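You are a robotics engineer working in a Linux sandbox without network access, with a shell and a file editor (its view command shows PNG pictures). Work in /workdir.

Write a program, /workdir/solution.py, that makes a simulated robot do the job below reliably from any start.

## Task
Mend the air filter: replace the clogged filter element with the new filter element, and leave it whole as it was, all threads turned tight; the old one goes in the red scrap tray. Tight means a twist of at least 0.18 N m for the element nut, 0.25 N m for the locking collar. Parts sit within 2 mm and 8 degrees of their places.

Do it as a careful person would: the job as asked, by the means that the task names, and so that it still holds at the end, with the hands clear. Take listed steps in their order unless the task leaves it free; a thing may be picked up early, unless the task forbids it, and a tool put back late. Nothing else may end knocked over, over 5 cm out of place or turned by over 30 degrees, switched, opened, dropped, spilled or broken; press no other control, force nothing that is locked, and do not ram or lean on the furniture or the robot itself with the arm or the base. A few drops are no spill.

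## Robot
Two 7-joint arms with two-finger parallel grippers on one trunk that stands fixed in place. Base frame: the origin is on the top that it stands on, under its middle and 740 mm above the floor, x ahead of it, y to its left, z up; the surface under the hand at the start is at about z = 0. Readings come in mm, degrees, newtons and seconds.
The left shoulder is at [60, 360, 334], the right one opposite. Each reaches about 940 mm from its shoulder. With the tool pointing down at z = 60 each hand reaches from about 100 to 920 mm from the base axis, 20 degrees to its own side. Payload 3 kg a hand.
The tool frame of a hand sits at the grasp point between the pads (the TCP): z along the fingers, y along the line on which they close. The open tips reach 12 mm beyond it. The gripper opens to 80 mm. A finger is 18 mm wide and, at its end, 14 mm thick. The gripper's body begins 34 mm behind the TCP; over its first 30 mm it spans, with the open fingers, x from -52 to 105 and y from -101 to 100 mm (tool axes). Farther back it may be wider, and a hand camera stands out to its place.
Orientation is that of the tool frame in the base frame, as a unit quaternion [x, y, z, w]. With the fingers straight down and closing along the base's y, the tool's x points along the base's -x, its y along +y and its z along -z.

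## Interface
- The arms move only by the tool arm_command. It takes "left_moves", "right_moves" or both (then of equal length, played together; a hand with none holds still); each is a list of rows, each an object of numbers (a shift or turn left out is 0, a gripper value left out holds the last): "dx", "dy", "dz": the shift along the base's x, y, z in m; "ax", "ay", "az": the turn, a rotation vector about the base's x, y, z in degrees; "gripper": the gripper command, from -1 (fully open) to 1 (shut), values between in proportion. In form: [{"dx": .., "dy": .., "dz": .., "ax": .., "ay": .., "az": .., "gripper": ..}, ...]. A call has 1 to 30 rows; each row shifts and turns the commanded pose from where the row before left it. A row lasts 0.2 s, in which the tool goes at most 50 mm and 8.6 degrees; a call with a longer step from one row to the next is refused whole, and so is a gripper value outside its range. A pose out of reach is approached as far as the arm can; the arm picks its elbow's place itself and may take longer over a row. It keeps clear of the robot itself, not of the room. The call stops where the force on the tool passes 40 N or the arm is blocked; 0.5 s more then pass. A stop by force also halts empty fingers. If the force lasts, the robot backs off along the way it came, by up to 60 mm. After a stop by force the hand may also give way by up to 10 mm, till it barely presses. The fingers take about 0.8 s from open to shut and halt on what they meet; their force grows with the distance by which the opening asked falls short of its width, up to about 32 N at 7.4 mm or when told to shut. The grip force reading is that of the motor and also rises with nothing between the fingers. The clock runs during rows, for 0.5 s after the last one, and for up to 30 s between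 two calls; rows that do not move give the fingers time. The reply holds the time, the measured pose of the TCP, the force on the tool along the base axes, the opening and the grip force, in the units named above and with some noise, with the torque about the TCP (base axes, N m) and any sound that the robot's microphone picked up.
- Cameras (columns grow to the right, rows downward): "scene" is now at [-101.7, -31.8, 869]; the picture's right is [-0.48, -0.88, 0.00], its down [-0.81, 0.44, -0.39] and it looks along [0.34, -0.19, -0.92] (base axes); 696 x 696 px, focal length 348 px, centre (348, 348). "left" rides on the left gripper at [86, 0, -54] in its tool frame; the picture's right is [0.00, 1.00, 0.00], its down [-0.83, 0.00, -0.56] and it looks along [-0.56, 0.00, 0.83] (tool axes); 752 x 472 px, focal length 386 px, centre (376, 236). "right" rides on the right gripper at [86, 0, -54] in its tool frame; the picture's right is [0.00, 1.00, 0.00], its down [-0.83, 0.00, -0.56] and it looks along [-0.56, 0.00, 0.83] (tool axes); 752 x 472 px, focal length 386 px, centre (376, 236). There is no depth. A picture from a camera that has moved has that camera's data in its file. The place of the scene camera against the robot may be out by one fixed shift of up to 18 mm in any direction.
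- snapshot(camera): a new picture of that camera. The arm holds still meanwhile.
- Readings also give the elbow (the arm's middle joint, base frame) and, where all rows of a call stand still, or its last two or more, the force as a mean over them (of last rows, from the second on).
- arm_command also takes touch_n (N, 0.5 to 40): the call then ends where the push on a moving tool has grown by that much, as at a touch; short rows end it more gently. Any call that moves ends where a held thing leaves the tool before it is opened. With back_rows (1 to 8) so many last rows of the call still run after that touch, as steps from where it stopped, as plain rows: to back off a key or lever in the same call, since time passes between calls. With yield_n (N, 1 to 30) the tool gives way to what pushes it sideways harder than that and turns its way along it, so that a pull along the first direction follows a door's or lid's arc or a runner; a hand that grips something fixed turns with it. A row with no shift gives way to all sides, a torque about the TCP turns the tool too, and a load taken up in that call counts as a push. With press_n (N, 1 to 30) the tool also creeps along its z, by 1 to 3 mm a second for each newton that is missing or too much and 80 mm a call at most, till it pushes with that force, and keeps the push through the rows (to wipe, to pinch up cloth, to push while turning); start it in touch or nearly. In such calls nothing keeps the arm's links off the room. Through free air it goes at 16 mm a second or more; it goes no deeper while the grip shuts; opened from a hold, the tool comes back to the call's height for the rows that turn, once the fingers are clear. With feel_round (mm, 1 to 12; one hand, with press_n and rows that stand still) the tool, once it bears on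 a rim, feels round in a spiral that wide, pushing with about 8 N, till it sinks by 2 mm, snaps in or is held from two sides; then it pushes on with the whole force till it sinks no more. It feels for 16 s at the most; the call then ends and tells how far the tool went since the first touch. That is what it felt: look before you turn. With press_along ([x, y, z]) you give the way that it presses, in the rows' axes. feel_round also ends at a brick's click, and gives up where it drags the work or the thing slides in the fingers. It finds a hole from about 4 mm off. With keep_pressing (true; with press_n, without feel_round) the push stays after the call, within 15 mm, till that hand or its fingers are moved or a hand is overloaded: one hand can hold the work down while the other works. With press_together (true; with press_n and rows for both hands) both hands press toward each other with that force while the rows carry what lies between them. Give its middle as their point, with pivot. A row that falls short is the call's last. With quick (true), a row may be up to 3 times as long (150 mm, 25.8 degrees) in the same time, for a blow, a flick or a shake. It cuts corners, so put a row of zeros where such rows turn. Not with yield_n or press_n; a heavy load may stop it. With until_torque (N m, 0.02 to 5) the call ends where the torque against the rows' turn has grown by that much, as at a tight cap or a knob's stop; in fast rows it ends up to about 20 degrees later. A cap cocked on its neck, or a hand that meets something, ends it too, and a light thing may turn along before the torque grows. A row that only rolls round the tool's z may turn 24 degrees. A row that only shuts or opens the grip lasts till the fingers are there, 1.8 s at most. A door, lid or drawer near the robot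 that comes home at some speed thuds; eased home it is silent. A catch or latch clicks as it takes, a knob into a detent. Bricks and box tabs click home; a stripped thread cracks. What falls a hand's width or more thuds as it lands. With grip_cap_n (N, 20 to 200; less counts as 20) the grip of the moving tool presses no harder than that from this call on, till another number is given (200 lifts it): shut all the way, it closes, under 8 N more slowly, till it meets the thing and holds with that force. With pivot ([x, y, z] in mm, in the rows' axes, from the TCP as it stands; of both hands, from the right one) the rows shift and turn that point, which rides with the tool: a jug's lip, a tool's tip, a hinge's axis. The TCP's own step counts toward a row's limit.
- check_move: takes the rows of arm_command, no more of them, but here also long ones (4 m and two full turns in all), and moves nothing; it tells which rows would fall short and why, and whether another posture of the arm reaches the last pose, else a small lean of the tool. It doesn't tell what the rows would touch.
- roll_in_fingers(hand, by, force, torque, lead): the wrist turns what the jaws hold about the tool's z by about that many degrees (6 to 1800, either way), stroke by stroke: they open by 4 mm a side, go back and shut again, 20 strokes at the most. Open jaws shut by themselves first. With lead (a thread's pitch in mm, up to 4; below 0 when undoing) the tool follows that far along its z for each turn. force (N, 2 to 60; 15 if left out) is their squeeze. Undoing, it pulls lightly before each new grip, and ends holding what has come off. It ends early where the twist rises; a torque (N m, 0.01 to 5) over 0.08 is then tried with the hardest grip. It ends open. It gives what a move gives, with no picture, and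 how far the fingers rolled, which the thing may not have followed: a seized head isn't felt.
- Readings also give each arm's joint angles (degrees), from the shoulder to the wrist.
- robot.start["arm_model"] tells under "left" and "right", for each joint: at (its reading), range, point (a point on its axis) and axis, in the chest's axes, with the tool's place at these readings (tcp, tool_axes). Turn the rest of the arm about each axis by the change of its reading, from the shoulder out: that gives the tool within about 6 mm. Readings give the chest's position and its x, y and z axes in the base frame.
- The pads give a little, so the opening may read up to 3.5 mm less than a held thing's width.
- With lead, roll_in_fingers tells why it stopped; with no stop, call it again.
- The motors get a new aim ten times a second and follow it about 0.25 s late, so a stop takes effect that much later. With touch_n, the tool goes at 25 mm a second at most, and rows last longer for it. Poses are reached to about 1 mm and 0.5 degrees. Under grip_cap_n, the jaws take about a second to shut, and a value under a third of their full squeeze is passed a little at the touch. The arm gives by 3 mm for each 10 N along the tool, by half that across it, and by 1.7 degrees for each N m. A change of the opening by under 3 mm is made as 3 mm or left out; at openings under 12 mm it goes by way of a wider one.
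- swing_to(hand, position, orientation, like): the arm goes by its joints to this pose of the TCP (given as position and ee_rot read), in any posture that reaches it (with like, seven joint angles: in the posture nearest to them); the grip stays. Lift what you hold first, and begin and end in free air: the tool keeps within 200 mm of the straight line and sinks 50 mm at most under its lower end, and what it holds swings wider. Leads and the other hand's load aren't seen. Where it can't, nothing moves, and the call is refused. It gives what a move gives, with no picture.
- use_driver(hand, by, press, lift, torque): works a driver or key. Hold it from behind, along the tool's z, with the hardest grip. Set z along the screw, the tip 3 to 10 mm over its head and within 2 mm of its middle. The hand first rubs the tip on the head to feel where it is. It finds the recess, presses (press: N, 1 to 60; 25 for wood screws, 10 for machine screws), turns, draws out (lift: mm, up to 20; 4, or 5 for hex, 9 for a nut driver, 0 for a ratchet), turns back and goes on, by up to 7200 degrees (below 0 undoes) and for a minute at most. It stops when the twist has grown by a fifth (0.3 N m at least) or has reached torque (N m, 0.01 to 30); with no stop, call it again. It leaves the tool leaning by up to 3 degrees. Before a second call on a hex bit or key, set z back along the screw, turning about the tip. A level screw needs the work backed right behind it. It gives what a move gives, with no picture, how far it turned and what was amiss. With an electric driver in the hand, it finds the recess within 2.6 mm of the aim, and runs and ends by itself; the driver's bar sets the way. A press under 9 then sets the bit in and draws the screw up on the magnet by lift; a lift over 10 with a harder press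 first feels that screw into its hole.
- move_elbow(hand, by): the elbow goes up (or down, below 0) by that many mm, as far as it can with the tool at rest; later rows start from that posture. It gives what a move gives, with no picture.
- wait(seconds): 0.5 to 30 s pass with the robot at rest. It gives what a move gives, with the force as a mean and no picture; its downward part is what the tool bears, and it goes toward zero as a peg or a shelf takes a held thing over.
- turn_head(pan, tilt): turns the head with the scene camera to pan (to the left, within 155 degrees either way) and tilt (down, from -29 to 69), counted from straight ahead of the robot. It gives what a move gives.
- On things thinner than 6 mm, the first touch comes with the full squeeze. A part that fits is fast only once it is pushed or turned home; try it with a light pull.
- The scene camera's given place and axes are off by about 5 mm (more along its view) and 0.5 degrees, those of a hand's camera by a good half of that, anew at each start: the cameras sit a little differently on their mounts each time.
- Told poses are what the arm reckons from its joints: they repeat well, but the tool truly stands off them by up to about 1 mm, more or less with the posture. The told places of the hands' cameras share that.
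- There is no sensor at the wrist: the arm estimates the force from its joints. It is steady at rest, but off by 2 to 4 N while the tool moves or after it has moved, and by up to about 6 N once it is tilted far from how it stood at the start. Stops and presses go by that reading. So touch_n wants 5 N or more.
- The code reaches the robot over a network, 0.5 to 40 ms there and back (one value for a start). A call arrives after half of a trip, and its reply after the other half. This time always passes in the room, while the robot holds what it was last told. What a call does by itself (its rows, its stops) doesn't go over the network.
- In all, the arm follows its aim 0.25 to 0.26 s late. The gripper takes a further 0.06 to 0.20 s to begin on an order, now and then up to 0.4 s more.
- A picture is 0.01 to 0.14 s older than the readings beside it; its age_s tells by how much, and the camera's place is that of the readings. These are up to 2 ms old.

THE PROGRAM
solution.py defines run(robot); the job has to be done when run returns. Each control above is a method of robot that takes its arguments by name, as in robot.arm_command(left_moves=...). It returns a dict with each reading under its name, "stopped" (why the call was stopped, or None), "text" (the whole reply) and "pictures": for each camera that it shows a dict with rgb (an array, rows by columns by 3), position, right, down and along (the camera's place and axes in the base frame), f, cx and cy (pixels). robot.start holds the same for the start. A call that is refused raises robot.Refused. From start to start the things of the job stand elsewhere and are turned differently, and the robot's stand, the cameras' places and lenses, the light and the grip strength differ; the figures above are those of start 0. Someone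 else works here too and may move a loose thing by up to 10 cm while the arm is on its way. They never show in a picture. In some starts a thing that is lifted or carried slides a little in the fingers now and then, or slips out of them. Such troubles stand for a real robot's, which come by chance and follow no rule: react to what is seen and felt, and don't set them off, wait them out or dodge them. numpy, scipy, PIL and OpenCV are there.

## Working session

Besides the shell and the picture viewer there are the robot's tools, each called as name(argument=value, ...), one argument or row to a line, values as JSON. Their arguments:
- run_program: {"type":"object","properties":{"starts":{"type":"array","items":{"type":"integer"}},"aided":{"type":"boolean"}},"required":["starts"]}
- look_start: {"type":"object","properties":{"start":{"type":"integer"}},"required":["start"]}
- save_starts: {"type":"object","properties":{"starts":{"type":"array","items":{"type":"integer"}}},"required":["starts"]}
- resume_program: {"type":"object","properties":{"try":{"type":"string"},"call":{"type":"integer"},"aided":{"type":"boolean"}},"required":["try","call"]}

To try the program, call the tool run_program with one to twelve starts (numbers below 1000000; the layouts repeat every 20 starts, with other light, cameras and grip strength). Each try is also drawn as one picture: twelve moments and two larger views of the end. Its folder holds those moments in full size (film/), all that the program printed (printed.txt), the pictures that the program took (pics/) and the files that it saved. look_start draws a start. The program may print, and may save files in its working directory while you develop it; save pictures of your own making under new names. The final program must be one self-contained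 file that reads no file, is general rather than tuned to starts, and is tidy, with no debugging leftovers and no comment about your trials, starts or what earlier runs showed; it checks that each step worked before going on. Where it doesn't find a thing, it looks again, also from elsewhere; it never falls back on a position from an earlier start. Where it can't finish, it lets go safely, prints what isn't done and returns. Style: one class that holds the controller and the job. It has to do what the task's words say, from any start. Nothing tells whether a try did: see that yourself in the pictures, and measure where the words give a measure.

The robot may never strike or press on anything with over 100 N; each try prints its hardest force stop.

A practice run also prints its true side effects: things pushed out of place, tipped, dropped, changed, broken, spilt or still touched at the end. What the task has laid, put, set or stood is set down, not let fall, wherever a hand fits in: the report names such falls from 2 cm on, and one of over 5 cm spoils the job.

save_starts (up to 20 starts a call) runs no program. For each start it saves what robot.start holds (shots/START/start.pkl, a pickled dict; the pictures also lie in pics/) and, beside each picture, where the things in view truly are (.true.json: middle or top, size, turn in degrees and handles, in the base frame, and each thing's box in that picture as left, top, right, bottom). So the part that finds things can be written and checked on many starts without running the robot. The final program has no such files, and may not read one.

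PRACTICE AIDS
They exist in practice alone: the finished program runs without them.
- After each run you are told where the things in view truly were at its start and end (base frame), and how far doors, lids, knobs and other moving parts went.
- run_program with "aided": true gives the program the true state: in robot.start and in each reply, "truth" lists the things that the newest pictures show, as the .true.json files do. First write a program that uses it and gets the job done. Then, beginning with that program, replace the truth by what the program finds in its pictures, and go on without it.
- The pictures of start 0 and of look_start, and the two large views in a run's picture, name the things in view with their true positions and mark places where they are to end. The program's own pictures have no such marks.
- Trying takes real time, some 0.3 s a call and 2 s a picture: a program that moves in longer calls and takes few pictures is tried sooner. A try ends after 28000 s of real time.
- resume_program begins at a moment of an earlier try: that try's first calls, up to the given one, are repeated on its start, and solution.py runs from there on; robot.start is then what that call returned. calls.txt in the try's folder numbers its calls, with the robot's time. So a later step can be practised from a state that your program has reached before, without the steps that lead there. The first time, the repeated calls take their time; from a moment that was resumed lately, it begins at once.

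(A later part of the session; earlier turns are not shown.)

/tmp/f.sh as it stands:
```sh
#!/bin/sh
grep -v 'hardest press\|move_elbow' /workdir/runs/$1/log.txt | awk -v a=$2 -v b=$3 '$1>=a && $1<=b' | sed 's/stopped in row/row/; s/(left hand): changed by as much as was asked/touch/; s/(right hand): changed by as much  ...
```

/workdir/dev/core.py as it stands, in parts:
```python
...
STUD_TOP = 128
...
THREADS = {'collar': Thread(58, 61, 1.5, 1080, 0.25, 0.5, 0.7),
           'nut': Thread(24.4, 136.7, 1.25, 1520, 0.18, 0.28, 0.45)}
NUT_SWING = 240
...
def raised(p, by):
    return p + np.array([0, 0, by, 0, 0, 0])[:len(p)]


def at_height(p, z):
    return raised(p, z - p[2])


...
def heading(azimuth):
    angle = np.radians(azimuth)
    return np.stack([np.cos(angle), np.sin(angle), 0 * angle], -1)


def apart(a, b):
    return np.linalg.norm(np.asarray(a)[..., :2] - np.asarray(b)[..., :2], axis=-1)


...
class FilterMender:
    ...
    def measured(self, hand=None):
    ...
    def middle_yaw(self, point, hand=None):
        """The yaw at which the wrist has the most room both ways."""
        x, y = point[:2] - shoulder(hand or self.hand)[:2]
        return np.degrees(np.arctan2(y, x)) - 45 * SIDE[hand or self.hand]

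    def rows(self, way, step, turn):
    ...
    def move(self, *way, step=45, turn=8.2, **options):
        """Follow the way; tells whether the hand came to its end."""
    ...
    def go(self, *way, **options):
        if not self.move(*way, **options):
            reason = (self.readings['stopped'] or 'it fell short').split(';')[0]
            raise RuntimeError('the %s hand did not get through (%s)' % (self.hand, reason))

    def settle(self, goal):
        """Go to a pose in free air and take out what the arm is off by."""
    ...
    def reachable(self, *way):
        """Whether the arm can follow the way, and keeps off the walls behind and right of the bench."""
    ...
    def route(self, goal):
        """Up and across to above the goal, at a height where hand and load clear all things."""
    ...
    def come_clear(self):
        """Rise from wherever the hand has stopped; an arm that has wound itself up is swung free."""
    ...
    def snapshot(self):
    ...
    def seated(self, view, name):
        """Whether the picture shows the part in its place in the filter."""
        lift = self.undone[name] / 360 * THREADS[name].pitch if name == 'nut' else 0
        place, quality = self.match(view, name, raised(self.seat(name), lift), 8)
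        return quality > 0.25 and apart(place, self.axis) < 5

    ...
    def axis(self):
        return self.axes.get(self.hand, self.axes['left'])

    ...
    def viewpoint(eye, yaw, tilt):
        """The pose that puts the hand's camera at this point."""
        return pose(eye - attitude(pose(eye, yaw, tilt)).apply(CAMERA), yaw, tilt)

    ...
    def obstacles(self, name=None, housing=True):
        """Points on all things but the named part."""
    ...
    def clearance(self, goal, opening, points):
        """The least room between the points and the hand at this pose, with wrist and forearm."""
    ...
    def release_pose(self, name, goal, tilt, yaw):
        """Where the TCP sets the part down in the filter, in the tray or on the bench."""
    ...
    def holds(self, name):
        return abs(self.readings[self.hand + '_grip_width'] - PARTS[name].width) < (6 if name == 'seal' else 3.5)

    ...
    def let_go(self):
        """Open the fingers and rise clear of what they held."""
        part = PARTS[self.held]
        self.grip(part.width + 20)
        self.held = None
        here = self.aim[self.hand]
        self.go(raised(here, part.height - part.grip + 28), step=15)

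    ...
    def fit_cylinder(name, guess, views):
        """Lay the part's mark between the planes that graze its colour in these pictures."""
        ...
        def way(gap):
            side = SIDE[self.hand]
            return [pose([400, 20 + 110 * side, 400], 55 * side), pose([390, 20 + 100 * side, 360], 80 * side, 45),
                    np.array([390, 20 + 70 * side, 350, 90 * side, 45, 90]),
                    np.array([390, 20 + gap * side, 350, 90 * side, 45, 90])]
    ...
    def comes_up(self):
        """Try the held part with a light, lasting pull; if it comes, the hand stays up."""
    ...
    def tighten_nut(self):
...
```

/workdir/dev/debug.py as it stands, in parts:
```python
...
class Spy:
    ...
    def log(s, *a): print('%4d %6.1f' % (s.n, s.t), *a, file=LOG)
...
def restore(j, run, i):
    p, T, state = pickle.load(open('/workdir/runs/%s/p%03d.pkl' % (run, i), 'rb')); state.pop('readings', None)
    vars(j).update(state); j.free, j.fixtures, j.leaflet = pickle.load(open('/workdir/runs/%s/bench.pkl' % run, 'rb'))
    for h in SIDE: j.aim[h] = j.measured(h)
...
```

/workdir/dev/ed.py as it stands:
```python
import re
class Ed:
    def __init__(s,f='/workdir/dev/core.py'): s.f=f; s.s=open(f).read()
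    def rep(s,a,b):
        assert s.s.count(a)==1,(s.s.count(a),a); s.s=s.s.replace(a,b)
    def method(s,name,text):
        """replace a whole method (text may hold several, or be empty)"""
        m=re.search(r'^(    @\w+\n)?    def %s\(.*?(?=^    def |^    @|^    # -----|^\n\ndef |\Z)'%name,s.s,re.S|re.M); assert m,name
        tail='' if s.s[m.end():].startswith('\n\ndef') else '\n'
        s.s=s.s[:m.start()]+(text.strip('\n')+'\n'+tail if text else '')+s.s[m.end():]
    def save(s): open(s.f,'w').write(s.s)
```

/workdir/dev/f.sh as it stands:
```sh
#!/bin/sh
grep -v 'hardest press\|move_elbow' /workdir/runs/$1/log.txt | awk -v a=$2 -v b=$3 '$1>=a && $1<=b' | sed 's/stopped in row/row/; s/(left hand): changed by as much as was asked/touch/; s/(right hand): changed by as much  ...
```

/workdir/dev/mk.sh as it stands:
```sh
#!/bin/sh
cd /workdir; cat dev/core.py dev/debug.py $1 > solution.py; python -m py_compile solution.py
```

```bash
cd /workdir; sh dev/f.sh 050_start142 1900 2400 230 | head -70
```

```text
1904 1558.1 look p282 [ 334.9 -281.8 165. -145.8 0. 0. ] bowl [-0.5 -3.6]; nut [ 0.5 -0.3]; baffle [-3.6 -1. ]; seal [-2.9 -0.1]
1907 1559.7 look p283 [ 292.8 -310.3 36. -145.8 0. 0. ] nut [ 4.9 -2.1]; seal [-0.8 -0.1]
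1909 1561.2 >> take seal [ 292.2 -313.1 13.4 -145.8 0. 0. ] left
1912 1565.4 held seal [ 0.7 -0.8 9.4 0. ] tcp [ 291.8 -313. 33.4] w 20.9
1920 1575.7 {'touch_n': 7} p [179.8 58.5 119.3] F [-1.6, 0.4, 4.2] Tz -0.2 w 23.2 row 16 touch
1923 1577.6 done {'seal': ([180.0, 60.0, 110.0], -91.0, 0)}
1923 1577.6 >> bring baffle filter left
1927 1577.6 plan left [ 224.4 -281. 13.2 -195.6 0. 0. ]
1932 1582.0 look p285 [ 273.4 -294.7 165. -195.6 0. 0. ] tray [ 1.9 -0.6]; bowl [-1.9 -2.4]; nut [0.6 0.2]; baffle [-0.7 0.6]; old element [-1.5 0.9]
1935 1583.6 look p286 [ 224.4 -281. 36. -195.6 0. 0. ] baffle [-2.4 -0.3]
1938 1585.9 >> take baffle [ 225.6 -280.3 13.2 -195.6 0. 0. ] left
1941 1589.4 held baffle [ 2.6 -0.5 8.7 0. ] tcp [ 225.3 -279.8 32.7] w 29.8
1948 1597.0 {'touch_n': 7} p [178.9 59.1 139.3] F [-1.0, -0.3, 2.5] Tz -0.07 w 29.8 row 7 touch
1949 1600.2 {'press_n': 8, 'feel_round': 5, 'press_along': [0, 0, -1]} p [177.9 59. 126.9] F [-1.2, 1.0, 3.8] Tz -0.18 w 29.8 row 2 (left hand): it sank and bears again, or is held from two sides the left tool went since the first
1952 1602.0 done {'baffle': ([180.0, 60.0, 118.0], -135.0, 0)}
1952 1602.0 >> bring nut filter left
1954 1602.0 plan left [ 179.6 -231.8 14.7 -123.6 0. 0. ]
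1958 1605.3 look p288 [ 207.7 -189.4 165. -123.6 0. 0. ] tray [-2.6 -3.4]; bowl [-3.7 -2.7]; nut [-1.6 -1.4]; old element [-0.7 -3.4]
1961 1607.1 look p289 [ 179.6 -231.8 43. -123.6 0. 0. ] nut [-0.2 -0.7]
1963 1608.6 >> take nut [ 178.8 -232.7 14.7 -123.6 0. 0. ] left
1966 1612.8 held nut [ 2.6 -0.1 6.7 0. ] tcp [ 178.7 -233.2 33.7] w 24.2
1970 1619.7 {'touch_n': 7} p [179.1 58.9 142. ] F [-1.4, 1.9, 2.7] Tz -0.08 w 24.2 row 6 touch
1971 1622.7 {} p [180.5 58.5 141.9] F [-0.8, 0.6, 2.2] Tz -0.05 w 24.1 row 13 (left hand): passed its limit at 40 N (the readings are from after the stop)
1971 1622.7 !! FAIL in fit : the left hand did not get through (row 13 (left hand): the force on the tool passed its limit at 40 N (the readings are from after the stop))
1971 1622.7 >> empty_hand left
1972 1624.2 wait {'seconds': 1.0} p [180.4 58.5 141.9] F [-1.4, 0.8, 1.5] Tz -0.05 w 24.1 
1973 1625.1 !! SLID nut [ 0.2 -0.2 10.8 0. ] tcp [180.2 59.8 145.8] w 24.1
1973 1625.1 {} p [180.2 59.8 145.8] F [-0.5, -2.6, 3.9] Tz -0.16 w 24.1 row 3 (left hand): passed its limit at 40 N (the readings are from after the stop)
1977 1626.4 !! SLID nut [90.8 -9.1 24.4 0. ] tcp [181.1 -31.3 159.2] w 0.0
1977 1626.4 {} p [181.1 -31.3 159.2] F [-0.2, 1.0, 1.8] Tz -0.08 w 0.0 row 4 (left hand): the held thing left the tool
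1977 1626.4 !! FAIL in set_down : the left hand did not get through (row 4 (left hand): the held thing left the tool)
1977 1626.4 >> empty_hand left
1978 1627.9 wait {'seconds': 1.0} p [181. -30.9 159. ] F [-0.9, 0.1, 2.3] Tz -0.08 w 0.0 
1981 1631.4 >> search nut left
1988 1634.7 look p290 [ 178.8 -182.7 310. -90. 0. 0. ] old element [-1. -4.5]
1991 1637.5 look p291 [ 228.8 -232.7 310. -180. 0. 0. ] tray [-2. 1.1]; old element [-3.8 1.4]
1995 1642.6 look p292 [ 220. -220. 310. 0. 0. 0.] tray [10.2 -4.6]; old element [ 4.1 -1.9]
1998 1644.3 look p293 [ 70. -70. 310. 0. 0. 0.] tray [ 1.8 -2.2]; bowl [ 2.6 -4. ]
2010 1654.3 inspect nut [185.7 59.3 132. ] p297 (array([179.9, 59.7, 138.3]), [0.32, 0.12, 0.94]) true [180.0, 60.0, 135.0] 0
2015 1660.0 >> take nut [ 181.4 60.2 144.3 -160. 0. -10. ] left
2018 1664.4 held nut [ 1.7 -0.3 16.5 0. ] tcp [181.2 60.1 151.5] w 23.8
2018 1664.4 {} p [181.2 60.1 151.5] F [-1.4, 0.4, 3.9] Tz -0.11 w 23.8 row 2 (left hand): passed its limit at 40 N (the readings are from after the stop)
2018 1664.4 !! FAIL in take : the left hand did not get through (row 2 (left hand): the force on the tool passed its limit at 40 N (the readings are from after the stop))
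2018 1664.4 >> empty_hand left
2019 1665.9 wait {'seconds': 1.0} p [181.2 60.1 151.5] F [-1.3, 0.5, 4.0] Tz -0.1 w 23.8 
2020 1666.8 !! SLID nut [ 7.1 0.1 50. 0. ] tcp [181.2 60.6 185.5] w 0.0
2020 1666.8 {} p [181.2 60.6 185.5] F [0.1, 1.4, 2.6] Tz -0.17 w 0.0 row 3 (left hand): the held thing left the tool
2029 1669.8 !! SLID nut [ 154.3 -219.3 -0.5 0. ] tcp [ 210.2 -205.2 160.9] w 0.0
2030 1669.8 look p298 [ 209.6 -205.9 159.7 -138.5 0. -10. ] tray [-2.7 -3. ]; old element [-1.8 -3.1]
2032 1673.2 !! SLID nut [ 172.8 -218.9 -129.8 0. ] tcp [ 179.4 -231.5 36.7] w 0.0
2032 1673.2 !! FAIL in set_down : the nut did not come down on the bench
2032 1673.2 >> empty_hand left
2033 1674.7 wait {'seconds': 1.0} p [ 179.6 -231.5 36.7] F [-2.6, -1.2, 3.5] Tz -0.16 w 0.0 
2036 1679.8 >> search nut left
2042 1685.3 look p299 [129.9 59.7 310. 0. 0. 0. ] tray [ 0.9 -2.2]; bowl [ 1.4 -4. ]
2054 1695.0 inspect nut [184.8 58.2 132. ] p303 (array([179.6, 59.5, 137.8]), [-0.15, 0.55, 0.82]) true [180.0, 60.0, 135.0] 0
2059 1702.6 >> take nut [178.9 62.1 141.7 -75. 0. 0. ] left
2062 1707.0 held nut [-4.5 -0.2 11. 0. ] tcp [179. 64.4 146. ] w 24.1
2062 1707.0 {} p [179. 64.4 146. ] F [-0.4, 0.5, 2.0] Tz -0.14 w 24.1 row 2 (left hand): passed its limit at 40 N (the readings are from after the stop)
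2062 1707.0 !! FAIL in take : the left hand did not get through (row 2 (left hand): the force on the tool passed its limit at 40 N (the readings are from after the stop))
2062 1707.0 >> empty_hand left
2063 1708.5 wait {'seconds': 1.0} p [179. 64.4 146. ] F [-0.8, 1.3, 1.6] Tz -0.14 w 24.0 
2064 1709.4 !! SLID nut [-4. -0.2 51.2 0. ] tcp [179.1 64. 186.2] w 0.0
2064 1709.4 {} p [179.1 64. 186.2] F [-0.9, -0.2, 2.9] Tz -0.18 w 0.0 row 3 (left hand): the held thing left the tool
2068 1711.4 !! SLID nut [ 234.3 -161.3 24.7 0. ] tcp [ 185. -224.4 159.2] w 0.0
2069 1711.4 look p304 [ 185.1 -224.4 159.7 -123.5 0. 0. ] 
2071 1713.4 !! SLID nut [ 243.9 -161. -99.1 0. ] tcp [ 180.2 -232.5 36.7] w 0.0
2071 1713.4 !! FAIL in set_down : the nut did not come down on the bench
2071 1713.4 >> empty_hand left
2072 1714.9 wait {'seconds': 1.0} p [ 180. -232.1 36.6] F [-1.3, 2.2, 2.7] Tz -0.22 w 0.0 
```

```bash
cd /workdir; sed -n 515,536p runs/050_start142/calls.txt | cut -c1-200; grep -n "^ 532" runs/050_start142/log.txt | cut -c1-500
cat > /tmp/x.py <<'E'
def experiment(j):
    s = j.robot
    restore(j, '050_start142', 25)
    g = np.array([9.1, -104.3, 30., -126.3, 0, 0])
    s.log('at', j.aim['left'], 'elbow', j.readings['left_elbow'], j.readings['left_joint angles'])
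    def chk(*way, step=600):
        r = s.check_move(left_moves=j.rows(way, step, 40))['text']
        s.log(way[-1], step, r[:260].replace('\n', ' | '))
    chk(g); chk(g, step=5)
    spare = g - np.r_[12 * g[:2] / np.hypot(*g[:2]), 8, 0, 0, 0]
    chk(spare); chk(g - [12, 0, 8, 0, 0, 0]); chk(g - [0, 0, 20, 0, 0, 0]); chk(g - [20, 0, 8, 0, 0, 0]); chk(g - [30, 0, 8, 0, 0, 0])
    s.log(j.move(g, step=5), j.measured(), j.readings['text'][:300].replace('\n', ' | '))
    s.log('elbow', j.readings['left_elbow'], j.readings['left_joint angles'])
E
sh dev/mk.sh /tmp/x.py
```

```text
515 563.2 s arm_command
516 563.2 s snapshot
517 563.4 s check_move
518 563.4 s check_move
519 563.5 s check_move
520 564.7 s arm_command
521 564.7 s check_move
522 564.7 s check_move
523 564.8 s check_move
524 568.1 s arm_command
525 568.1 s snapshot
526 568.2 s check_move
527 569.8 s arm_command
528 569.8 s snapshot
529 570.6 s arm_command
530 571.3 s arm_command
531 572.0 s arm_command
532 573.9 s arm_command
533 575.4 s wait
534 576.5 s arm_command
535 580.4 s arm_command
536 580.5 s check_move
67: 532  573.9        {'touch_n': 8} p [   8.9 -103.7   43.7] F [-0.5, 0.6, 1.5] Tz -0.24 w 46.0  left hand out of reach, approached as far as the arm can: row 5 (row 5: the arm would meet the robot's body; short by 4.0 mm and 0.0 degrees)
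68: 532  573.9    !! FAIL in take : the fingers did not get down to the new element
69: 532  573.9 >> empty_hand left
```

resume_program(
  try="050_start142",
  call=531,
  aided=true,
)

```text
start 142: the program ran to its end; ended at 574 s after 8 calls; force stops 0; side effects: none; picture: runs/051_start142/film.png
truly, at the start (base frame, mm): new filter element middle [9.0, -104.0, 18.0], turned 151.0 degrees; clear filter bowl middle [180.0, 60.0, 111.0], turned -90.0 degrees; slotted guard middle [180.0, 60.0, 100.0], turned -90.0 degrees; element nut middle [180.0, 60.0, 129.0], turned -90.0 degrees; locking collar middle [180.0, 60.0, 58.0], turned -90.0 degrees; scrap top [167.0, -113.0, 4.0], turned 69.0 degrees; filter leaflet middle [391.0, 114.0, 133.0], turned -85.0 degrees
truly, at the end (base frame, mm): element seal middle [293.0, -313.0, 4.0], turned -108.0 degrees; baffle disc middle [228.0, -280.0, 4.0], turned -172.0 degrees; clear filter bowl middle [324.0, -168.0, 55.0], turned -130.0 degrees; slotted guard middle [324.0, -168.0, 44.0], turned -130.0 degrees; element nut middle [179.0, -232.0, 8.0], turned 51.0 degrees; locking collar middle [324.0, -169.0, 9.0], turned -106.0 degrees; red scrap tray middle [167.0, -113.0, 11.0], turned 69.0 degrees; filter leaflet middle [391.0, 114.0, 133.0], turned -85.0 degrees
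```

```bash
cd /workdir; cut -c1-420 runs/051_start142/log.txt
```

```text
   0    0.0 at [   8.4 -104.3   63.7 -126.4    0.1   -0.1] elbow [305.2, 196.0, 474.0] [18.4, 59.0, 71.1, 136.0, -79.1, 55.6, 19.4]
   1    0.0 [   9.1 -104.3   30.  -126.3    0.     0. ] 600 left hand would fall short: row 1 (row 1: the arm would meet the robot's body; short by 22.0 mm and 0.0 degrees; no clear posture reaches the last pose from here; it does with the tool turned by [9.0, 12.0, 0.0] degrees about the base axes)
   2    0.0 [   9.1 -104.3   30.  -126.3    0.     0. ] 5 left hand would fall short: row 5, 6, 7 (row 5: the arm would meet the robot's body; short by 5.0 mm and 0.0 degrees; no clear posture reaches the last pose from here; it does with the tool turned by [9.0, 12.0, 0.0] degrees about the base axes)
   3    0.0 [   8.1  -92.3   22.  -126.3    0.     0. ] 600 every row is in reach
   4    0.0 [  -2.9 -104.3   22.  -126.3    0.     0. ] 600 left hand would fall short: row 1 (row 1: the arm would meet the robot's body; short by 42.0 mm and 0.0 degrees; no clear posture reaches the last pose from here; it does with the tool turned by [9.0, 12.0, 0.0] degrees about the base axes)
   5    0.0 [   9.1 -104.3   10.  -126.3    0.     0. ] 600 left hand would fall short: row 1 (row 1: the arm would meet the robot's body; short by 43.0 mm and 0.0 degrees; another posture of the arm reaches the last pose)
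   6    0.0 [ -10.9 -104.3   22.  -126.3    0.     0. ] 600 left hand would fall short: row 1 (row 1: the arm would meet the robot's body; short by 45.0 mm and 0.0 degrees; no clear posture reaches the last pose from here; it does with the tool turned by [9.0, 12.0, 0.0] degrees about the base axes)
   7    0.0 [ -20.9 -104.3   22.  -126.3    0.     0. ] 600 left hand would fall short: row 1 (row 1: the arm would meet the robot's body; short by 50.0 mm and 0.0 degrees; no clear posture reaches the last pose from here; it does with the tool turned by [9.0, 12.0, 0.0] degrees about the base axes)
   8  573.6        {} p [   9.2 -104.2   44.6] F [0.1, -0.1, 2.2] Tz -0.17 w 46.0  left hand out of reach, approached as far as the arm can: row 5 (row 5: the arm would meet the robot's body; short by 5.0 mm and 0.0 degrees)
   8  573.6 False [   9.2 -104.2   44.6 -126.1   -0.2    0.1] time: 573.6 | left_position: [9.2, -104.2, 44.6] | left_ee_rot: [0.891, 0.453, 0.0, -0.002] | left_ft_force: [0.1, -0.1, 2.2] | left_torque: [0.14, 0.01, -0.17] | left_grip_width: 46.0 | left_grasp_force: 0.1 | left_joint angles: [17.9, 65.8, 70.7, 134.8, -84.6, 59.9, 21.0] | left_elbow: [321.1, 193.7, 438.0] | left 
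   8  573.6 elbow [321.1, 193.7, 438.0] [17.9, 65.8, 70.7, 134.8, -84.6, 59.9, 21.0]
   8  573.6 END cpu 0 {'new element': ([9.0, -104.0, 18.0], 151.0, 0), 'bowl': ([324.0, -168.0, 55.0], -130.0, 0), 'guard': ([324.0, -168.0, 44.0], -130.0, 0), 'nut': ([179.0, -232.0, 8.0], 51.0, 0), 'collar': ([324.0, -169.0, 9.0], -106.0, 0), 'tray': ([167.0, -113.0, 11.0], 69.0, 0), 'leaflet': ([391.0, 114.0, 133.0], -85.0, 0)}
```

```bash
cd /workdir; cp dev/core.py dev/core_v5.py
python - <<'E'
import sys; sys.path.insert(0,'dev')
from ed import Ed
e=Ed()
e.rep('''        """The best pose that the arm reaches, with a little to spare toward the trunk."""
        for _, goal in ranked:
            spare = goal - np.r_[12 * goal[:2] / np.hypot(*goal[:2]), 8, 0, 0, 0]
            if self.reachable(*self.route(goal), raised(goal, 30), spare):
''','''        """The best pose that the arm reaches, with a little to spare downward and toward the trunk."""
        for _, goal in ranked:
            spare = goal - np.r_[12 * goal[:2] / np.hypot(*goal[:2]), 8, 0, 0, 0]
            if self.reachable(*self.route(goal), raised(goal, 30), raised(goal, -8), spare):
''')
e.rep('''            if apart(self.places[name], grasp) < 12:
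                grasp[:2] = hover[:2] = self.places[name][:2]
                self.settle(hover)
                return grasp
''','''            if apart(self.places[name], grasp) < 12:
                grasp[:2] = hover[:2] = self.places[name][:2]
                if self.reachable(hover, grasp):
                    self.settle(hover)
                    return grasp
''')
e.save()
E
cat > /tmp/x.py <<'E'
def experiment(j):
    s = j.robot
    restore(j, '050_start142', 289)
    j.held = 'nut'; j.level = 0.0
    s.log('at', j.aim['left'])
    start = j.aim['left'].copy()
    for k in range(4):
        ok = j.move(j.aim['left'] - [0, 0, 0.4, 60, 0, 0], yield_n=4)
        s.log(ok, j.measured(), j.readings['left_ft_force'], j.readings['left_torque'], s.now.get('nut'), [l for l in j.readings['text'].split('\n') if 'hardest' in l])
    s.log('comes_up', j.comes_up(), j.measured())
    j.let_go(); j.snapshot(); s.log(s.now.get('nut'))
E
sh dev/mk.sh /tmp/x.py; grep -n "hardest" runs/050_start142/log.txt | head -3
```

```text
(no output)
```

resume_program(
  try="050_start142",
  call=1970,
  aided=true,
)

```text
start 142: the program ran to its end; ended at 1635 s after 9 calls; force stops 0; side effects: none; picture: runs/052_start142/film.png
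truly, at the start (base frame, mm): new filter element middle [9.0, -104.0, 18.0], turned 151.0 degrees; clear filter bowl middle [180.0, 60.0, 111.0], turned -90.0 degrees; slotted guard middle [180.0, 60.0, 100.0], turned -90.0 degrees; element nut middle [180.0, 60.0, 129.0], turned -90.0 degrees; locking collar middle [180.0, 60.0, 58.0], turned -90.0 degrees; scrap top [167.0, -113.0, 4.0], turned 69.0 degrees; filter leaflet middle [391.0, 114.0, 133.0], turned -85.0 degrees
truly, at the end (base frame, mm): swirl ring middle [179.0, 60.0, 65.0], turned -91.0 degrees; new filter element middle [180.0, 60.0, 88.0], turned -127.0 degrees; element seal middle [180.0, 60.0, 110.0], turned -91.0 degrees; baffle disc middle [180.0, 60.0, 118.0], turned -135.0 degrees; clear filter bowl middle [324.0, -168.0, 55.0], turned -130.0 degrees; slotted guard middle [324.0, -168.0, 44.0], turned -130.0 degrees; element nut middle [180.0, 60.0, 134.0], turned -54.0 degrees; locking collar middle [324.0, -169.0, 9.0], turned -106.0 degrees; clogged filter element middle [168.0, -112.0, 22.0], turned -85.0 degrees; scrap top [167.0, -113.0, 4.0], turned 69.0 degrees; filter leaflet middle [391.0, 114.0, 133.0], turned -85.0 degrees; red scrap tray middle [167.0, -113.0, 11.0], turned 69.0 degrees; exhaust ring middle [146.0, 441.0, 20.0], turned -90.0 degrees; fleece disc middle [222.0, 445.0, 30.0], turned -90.0 degrees; ribbed grip middle [298.0, 445.0, 54.0], turned -90.0 degrees
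```

```bash
cd /workdir; cut -c1-420 runs/052_start142/log.txt
```

```text
   0    0.0 at [179.   59.  141.9   6.7  -0.   -0.1]
   1 1621.8    held nut [1.9 0.4 5.9 0. ] tcp [178.8  59.2 141.9] w 24.2
   1 1621.8 True [178.8  59.2 141.9 -53.5  -0.1  -0.1] [-1.3, -0.1, 1.5] [0.14, -0.06, 0.0] {'name': 'element nut', 'centre': [178.0, 61.0, 136.0], 'size': [26.0, 25.0, 15.0], 'yaw': 129.0, 'tilt': 0, 'foot_top_z': [128.0, 143.0]} []
   2 1623.9    !! SLID nut [ 1.1 -0.3  8.   0. ] tcp [179.9  58.9 142. ] w 24.1
   2 1623.9 True [ 179.9   58.9  142.  -113.4   -0.1   -0.1] [-2.3, 2.1, 5.2] [-0.06, -0.05, -0.14] {'name': 'element nut', 'centre': [180.0, 60.0, 134.0], 'size': [26.0, 25.0, 15.0], 'yaw': 66.0, 'tilt': 0, 'foot_top_z': [127.0, 142.0]} []
   3 1626.0 True [ 179.2   59.6  141.6 -173.7   -0.3    0.2] [-0.1, 0.9, 7.4] [0.16, 0.16, -0.09] {'name': 'element nut', 'centre': [180.0, 60.0, 134.0], 'size': [26.0, 25.0, 15.0], 'yaw': 6.0, 'tilt': 0, 'foot_top_z': [127.0, 142.0]} []
   4 1628.2 True [ 179.5   60.4  141.6 -233.6   -0.5    0.4] [-2.6, 4.4, 6.5] [0.06, -0.11, -0.12] {'name': 'element nut', 'centre': [180.0, 60.0, 134.0], 'size': [26.0, 25.0, 15.0], 'yaw': -54.0, 'tilt': 0, 'foot_top_z': [126.0, 141.0]} []
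   6 1632.0 comes_up False [ 179.5   60.4  141.6 -233.4   -0.5    0.4]
   9 1634.7 {'name': 'element nut', 'centre': [180.0, 60.0, 134.0], 'size': [26.0, 25.0, 15.0], 'yaw': -54.0, 'tilt': 0, 'foot_top_z': [126.0, 141.0]}
   9 1634.7 END cpu 0 {'new element': ([180.0, 60.0, 88.0], -127.0, 0), 'seal': ([180.0, 60.0, 110.0], -91.0, 0), 'baffle': ([180.0, 60.0, 118.0], -135.0, 0), 'bowl': ([324.0, -168.0, 55.0], -130.0, 0), 'guard': ([324.0, -168.0, 44.0], -130.0, 0), 'nut': ([180.0, 60.0, 134.0], -54.0, 0), 'collar': ([324.0, -169.0, 9.0], -106.0, 0), 'leaflet': ([391.0, 114.0, 133.0], -85.0, 0), 'tray': ([167.0, -113.0, 11.0], 69.0, 0)
```

```bash
cd /workdir
python - <<'E'
import sys; sys.path.insert(0,'dev')
from ed import Ed
e=Ed()
e.method('start_nut','''
    def start_nut(self):
        """Turn the held nut onto the stud, giving way as the thread centres it, and feel that it has caught."""
        start = self.aim[self.hand]
        self.move(start - [0, 0, 1.5, NUT_SWING, 0, 0], yield_n=8)
        self.aim[self.hand] = self.measured()
        if not self.holds('nut') or self.comes_up():
            raise RuntimeError('the nut did not take its thread')
        self.undone['nut'] = THREADS['nut'].length + self.measured()[3] - start[3]
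''')
e.rep("if axis[2] == 1 and apart(place, self.axis) < 4 and -3 <", "if apart(place, self.axis) < 4 and -3 <")
e.rep('''    def take(self, name, grasp):
''','''    def check_hold(self, name):
        if not self.holds(name):
            raise RuntimeError('the %s slipped out of the fingers' % name)

    def take(self, name, grasp):
''')
e.rep('''            if not self.holds(name):
                raise RuntimeError('the %s slipped out of the fingers' % name)
            self.go(at_height(here, STUD_TOP''','''            self.check_hold(name)
            self.go(at_height(here, STUD_TOP''')
e.rep('''        for _ in range(5):
            release = self.release_pose(name, goal, self.level, yaw)
''','''        for _ in range(5):
            self.check_hold(name)
            release = self.release_pose(name, goal, self.level, yaw)
''')
e.save()
E
cat > /tmp/x.py <<'E'
def experiment(j):
    s = j.robot
    restore(j, '050_start142', 289)
    j.held = 'nut'; j.level = 0.0
    j.start_nut()
    s.log(j.measured(), j.readings['left_ft_force'], j.readings['left_torque'], s.now.get('nut'), j.undone)
    j.let_go(); s.log(j.seated(j.snapshot(), 'nut'), s.now.get('nut')); j.fitted.append('nut'); del j.places['nut']
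    j.tighten_nut(); j.snapshot(); s.log(s.now.get('nut'))
    # viewpoints round the place by the trunk
    j.come_clear()
    guess = np.array([9., -104, 18]); points = j.obstacles('new element')
    for yaw in j.middle_yaw(guess) + np.arange(150, -151, -30):
        row = []
        for height in (115, 210, 320):
            goal = j.viewpoint(raised(guess, height) - min(0.8 * height, 180) * heading(yaw), yaw, 0)
            row.append((round(j.clearance(goal, 80, points)), j.reachable(*j.route(goal), goal)))
        s.log(round(yaw), row)
E
sh dev/mk.sh /tmp/x.py
```

```text
(no output)
```

resume_program(
  try="050_start142",
  call=1970,
  aided=true,
)

```text
start 142: the program ran to its end; ended at 1807 s after 141 calls; force stops 1, the hardest at 40 N; side effects: none; picture: runs/053_start142/film.png
truly, at the start (base frame, mm): new filter element middle [9.0, -104.0, 18.0], turned 151.0 degrees; clear filter bowl middle [180.0, 60.0, 111.0], turned -90.0 degrees; slotted guard middle [180.0, 60.0, 100.0], turned -90.0 degrees; element nut middle [180.0, 60.0, 129.0], turned -90.0 degrees; locking collar middle [180.0, 60.0, 58.0], turned -90.0 degrees; scrap top [167.0, -113.0, 4.0], turned 69.0 degrees; filter leaflet middle [391.0, 114.0, 133.0], turned -85.0 degrees
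truly, at the end (base frame, mm): swirl ring middle [179.0, 60.0, 65.0], turned -91.0 degrees; new filter element middle [180.0, 60.0, 88.0], turned -128.0 degrees; element seal middle [180.0, 60.0, 110.0], turned -93.0 degrees; baffle disc middle [180.0, 60.0, 118.0], turned -138.0 degrees; clear filter bowl middle [324.0, -168.0, 55.0], turned -130.0 degrees; slotted guard middle [324.0, -168.0, 44.0], turned -130.0 degrees; element nut middle [180.0, 60.0, 129.0], turned 21.0 degrees; locking collar middle [324.0, -169.0, 9.0], turned -106.0 degrees; clogged filter element middle [168.0, -112.0, 22.0], turned -85.0 degrees; scrap top [167.0, -113.0, 4.0], turned 69.0 degrees; filter leaflet middle [391.0, 114.0, 133.0], turned -85.0 degrees; red scrap tray middle [167.0, -113.0, 11.0], turned 69.0 degrees
```

```bash
cd /workdir; cut -c1-260 runs/053_start142/log.txt
```

```text
   1 1622.7    held nut [1.5 0.  6.7 0. ] tcp [180.2  58.6 141.7] w 24.1
   1 1622.7        {'yield_n': 8} p [180.2  58.6 141.7] F [-0.7, 0.4, 2.3] Tz -0.09 w 24.1 stopped in row 13 (left hand): passed its limit at 40 N (the readings are from after the stop)
   3 1626.1 [180.2  58.6 141.7 -81.9  -0.   -0.2] [-0.8, 1.2, 1.8] [0.16, 0.04, -0.09] {'name': 'element nut', 'centre': [180.0, 60.0, 135.0], 'size': [26.0, 25.0, 15.0], 'yaw': 98.0, 'tilt': 0, 'foot_top_z': [127.0, 142.0]} {'collar': 1080, 'nut': np.float64(
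   6 1628.0 True {'name': 'element nut', 'centre': [180.0, 60.0, 135.0], 'size': [26.0, 25.0, 15.0], 'yaw': 98.0, 'tilt': 0, 'foot_top_z': [127.0, 142.0]}
  13 1650.9    stroke nut 240.0 True undone 1191 F [4.3, -4.8, 4.0] yaw -142.0 z 134.0 elbow [104. 380. 657.]
  18 1667.7    stroke nut 240.0 True undone 951 F [3.8, -0.5, 3.2] yaw -19.0 z 133.0 elbow [102. 379. 657.]
  24 1682.1        {'until_torque': 0.28} p [179.9  60.8 139.5] F [-0.8, 0.6, 3.1] Tz 0.01 w 25.0 stopped in row 12 (left hand): the torque grew by the amount asked
  24 1682.1    stroke nut 85.0 False undone 865 F [-0.8, 0.6, 3.1] yaw -105.0 z 133.0 elbow [ 59. 361. 661.]
  31 1695.6    stroke nut 240.0 True undone 625 F [2.8, 1.1, 2.4] yaw 18.0 z 132.0 elbow [101. 376. 658.]
  39 1714.1    stroke nut 240.0 True undone 385 F [2.2, 3.8, 1.4] yaw 128.0 z 131.0 elbow [ 99. 374. 658.]
  44 1730.7    stroke nut 240.0 True undone 145 F [7.5, 0.2, 3.2] yaw -112.0 z 130.0 elbow [ 96. 372. 658.]
  52 1755.7        {'until_torque': 0.28} p [179.7  60.2 136.5] F [0.6, 3.0, 4.5] Tz -0.03 w 24.2 stopped in row 29 (left hand): the torque grew by the amount asked
  52 1755.7    stroke nut 223.0 False undone -78 F [0.6, 3.0, 4.5] yaw 35.0 z 129.0 elbow [ 89. 369. 659.]
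  61 1768.7        {'until_torque': 0.28} p [178.9  60.  137. ] F [-0.4, -1.2, 3.2] Tz -0.29 w 24.1 stopped in row 4 (left hand): the torque grew by the amount asked
  61 1768.7    stroke nut 11.0 False undone -90 F [-0.4, -1.2, 3.2] yaw 32.0 z 129.0 elbow [ 36. 348. 660.]
  66 1773.8        {'until_torque': 0.28} p [179.5  60.  137. ] F [-0.8, 0.4, 2.0] Tz -0.24 w 24.1 stopped in row 5 (left hand): the torque grew by the amount asked
  66 1773.8    stroke nut 12.0 False undone -101 F [-0.8, 0.4, 2.0] yaw 31.0 z 129.0 elbow [ 36. 348. 660.]
 103 1801.5    snug nut True yaw 31.0 -> 21.0 undone -155 idle -0.14 felt [0.06, 0.0, -0.08, 0.23, 0.34, 0.43, 0.43, 0.41, 0.3, 0.36, 0.29, 0.29, 0.25, 0.25, 0.22, 0.15, 0.09, -0.04] grip 40.4
 106 1804.0 {'name': 'element nut', 'centre': [180.0, 60.0, 129.0], 'size': [26.0, 25.0, 15.0], 'yaw': 21.0, 'tilt': 0, 'foot_top_z': [122.0, 137.0]}
 111 1806.4 9 [(86, False), (100, False), (100, False)]
 114 1806.4 -21 [(99, False), (100, False), (100, False)]
 117 1806.4 -51 [(75, False), (100, False), (100, False)]
 120 1806.4 -81 [(59, False), (100, False), (100, False)]
 123 1806.4 -111 [(55, False), (86, False), (100, False)]
 126 1806.4 -141 [(57, False), (79, True), (100, True)]
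 129 1806.4 -171 [(76, False), (100, True), (100, True)]
 132 1806.4 -201 [(78, False), (100, True), (100, False)]
 135 1806.4 -231 [(67, False), (100, False), (100, False)]
 138 1806.4 -261 [(56, False), (100, False), (100, False)]
 141 1806.4 -291 [(55, False), (100, False), (100, False)]
 141 1806.4 END cpu 1 {'swirl': ([179.0, 60.0, 65.0], -91.0, 0), 'new element': ([180.0, 60.0, 88.0], -128.0, 0), 'seal': ([180.0, 60.0, 110.0], -93.0, 0), 'baffle': ([180.0, 60.0, 118.0], -138.0, 0), 'bowl': ([324.0, -168.0, 55.0], -130.0, 0), 'guard': ([324.
```

```bash
cd /workdir
python - <<'E'
import sys; sys.path.insert(0,'dev')
from ed import Ed
e=Ed()
e.method('inspect','''
    def inspect(self, name, guess):
        """See what is there from all sides; gives its middle and axis if it has the part's shape."""
        points, views = self.obstacles(name), []
        for side in self.middle_yaw(guess) + np.array([135, 45, -45, -135]):
            goals = [self.viewpoint(raised(guess, height) - min(0.8 * height, 180) * heading(yaw), yaw, 0)
                     for yaw in (side, side - 35, side + 35) for height in (115, 210, 320)]
            for goal in goals:
                if self.clearance(goal, 80, points) > 20 and self.reachable(*self.route(goal), goal):
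                    self.go(*self.route(goal), goal)
                    views.append(self.snapshot())
                    break
        return self.fit_cylinder(name, guess, views)
''')
e.rep("self.retries = 16","self.retries = 20")
e.save()
E
sh dev/mk.sh
```

```text
(no output)
```

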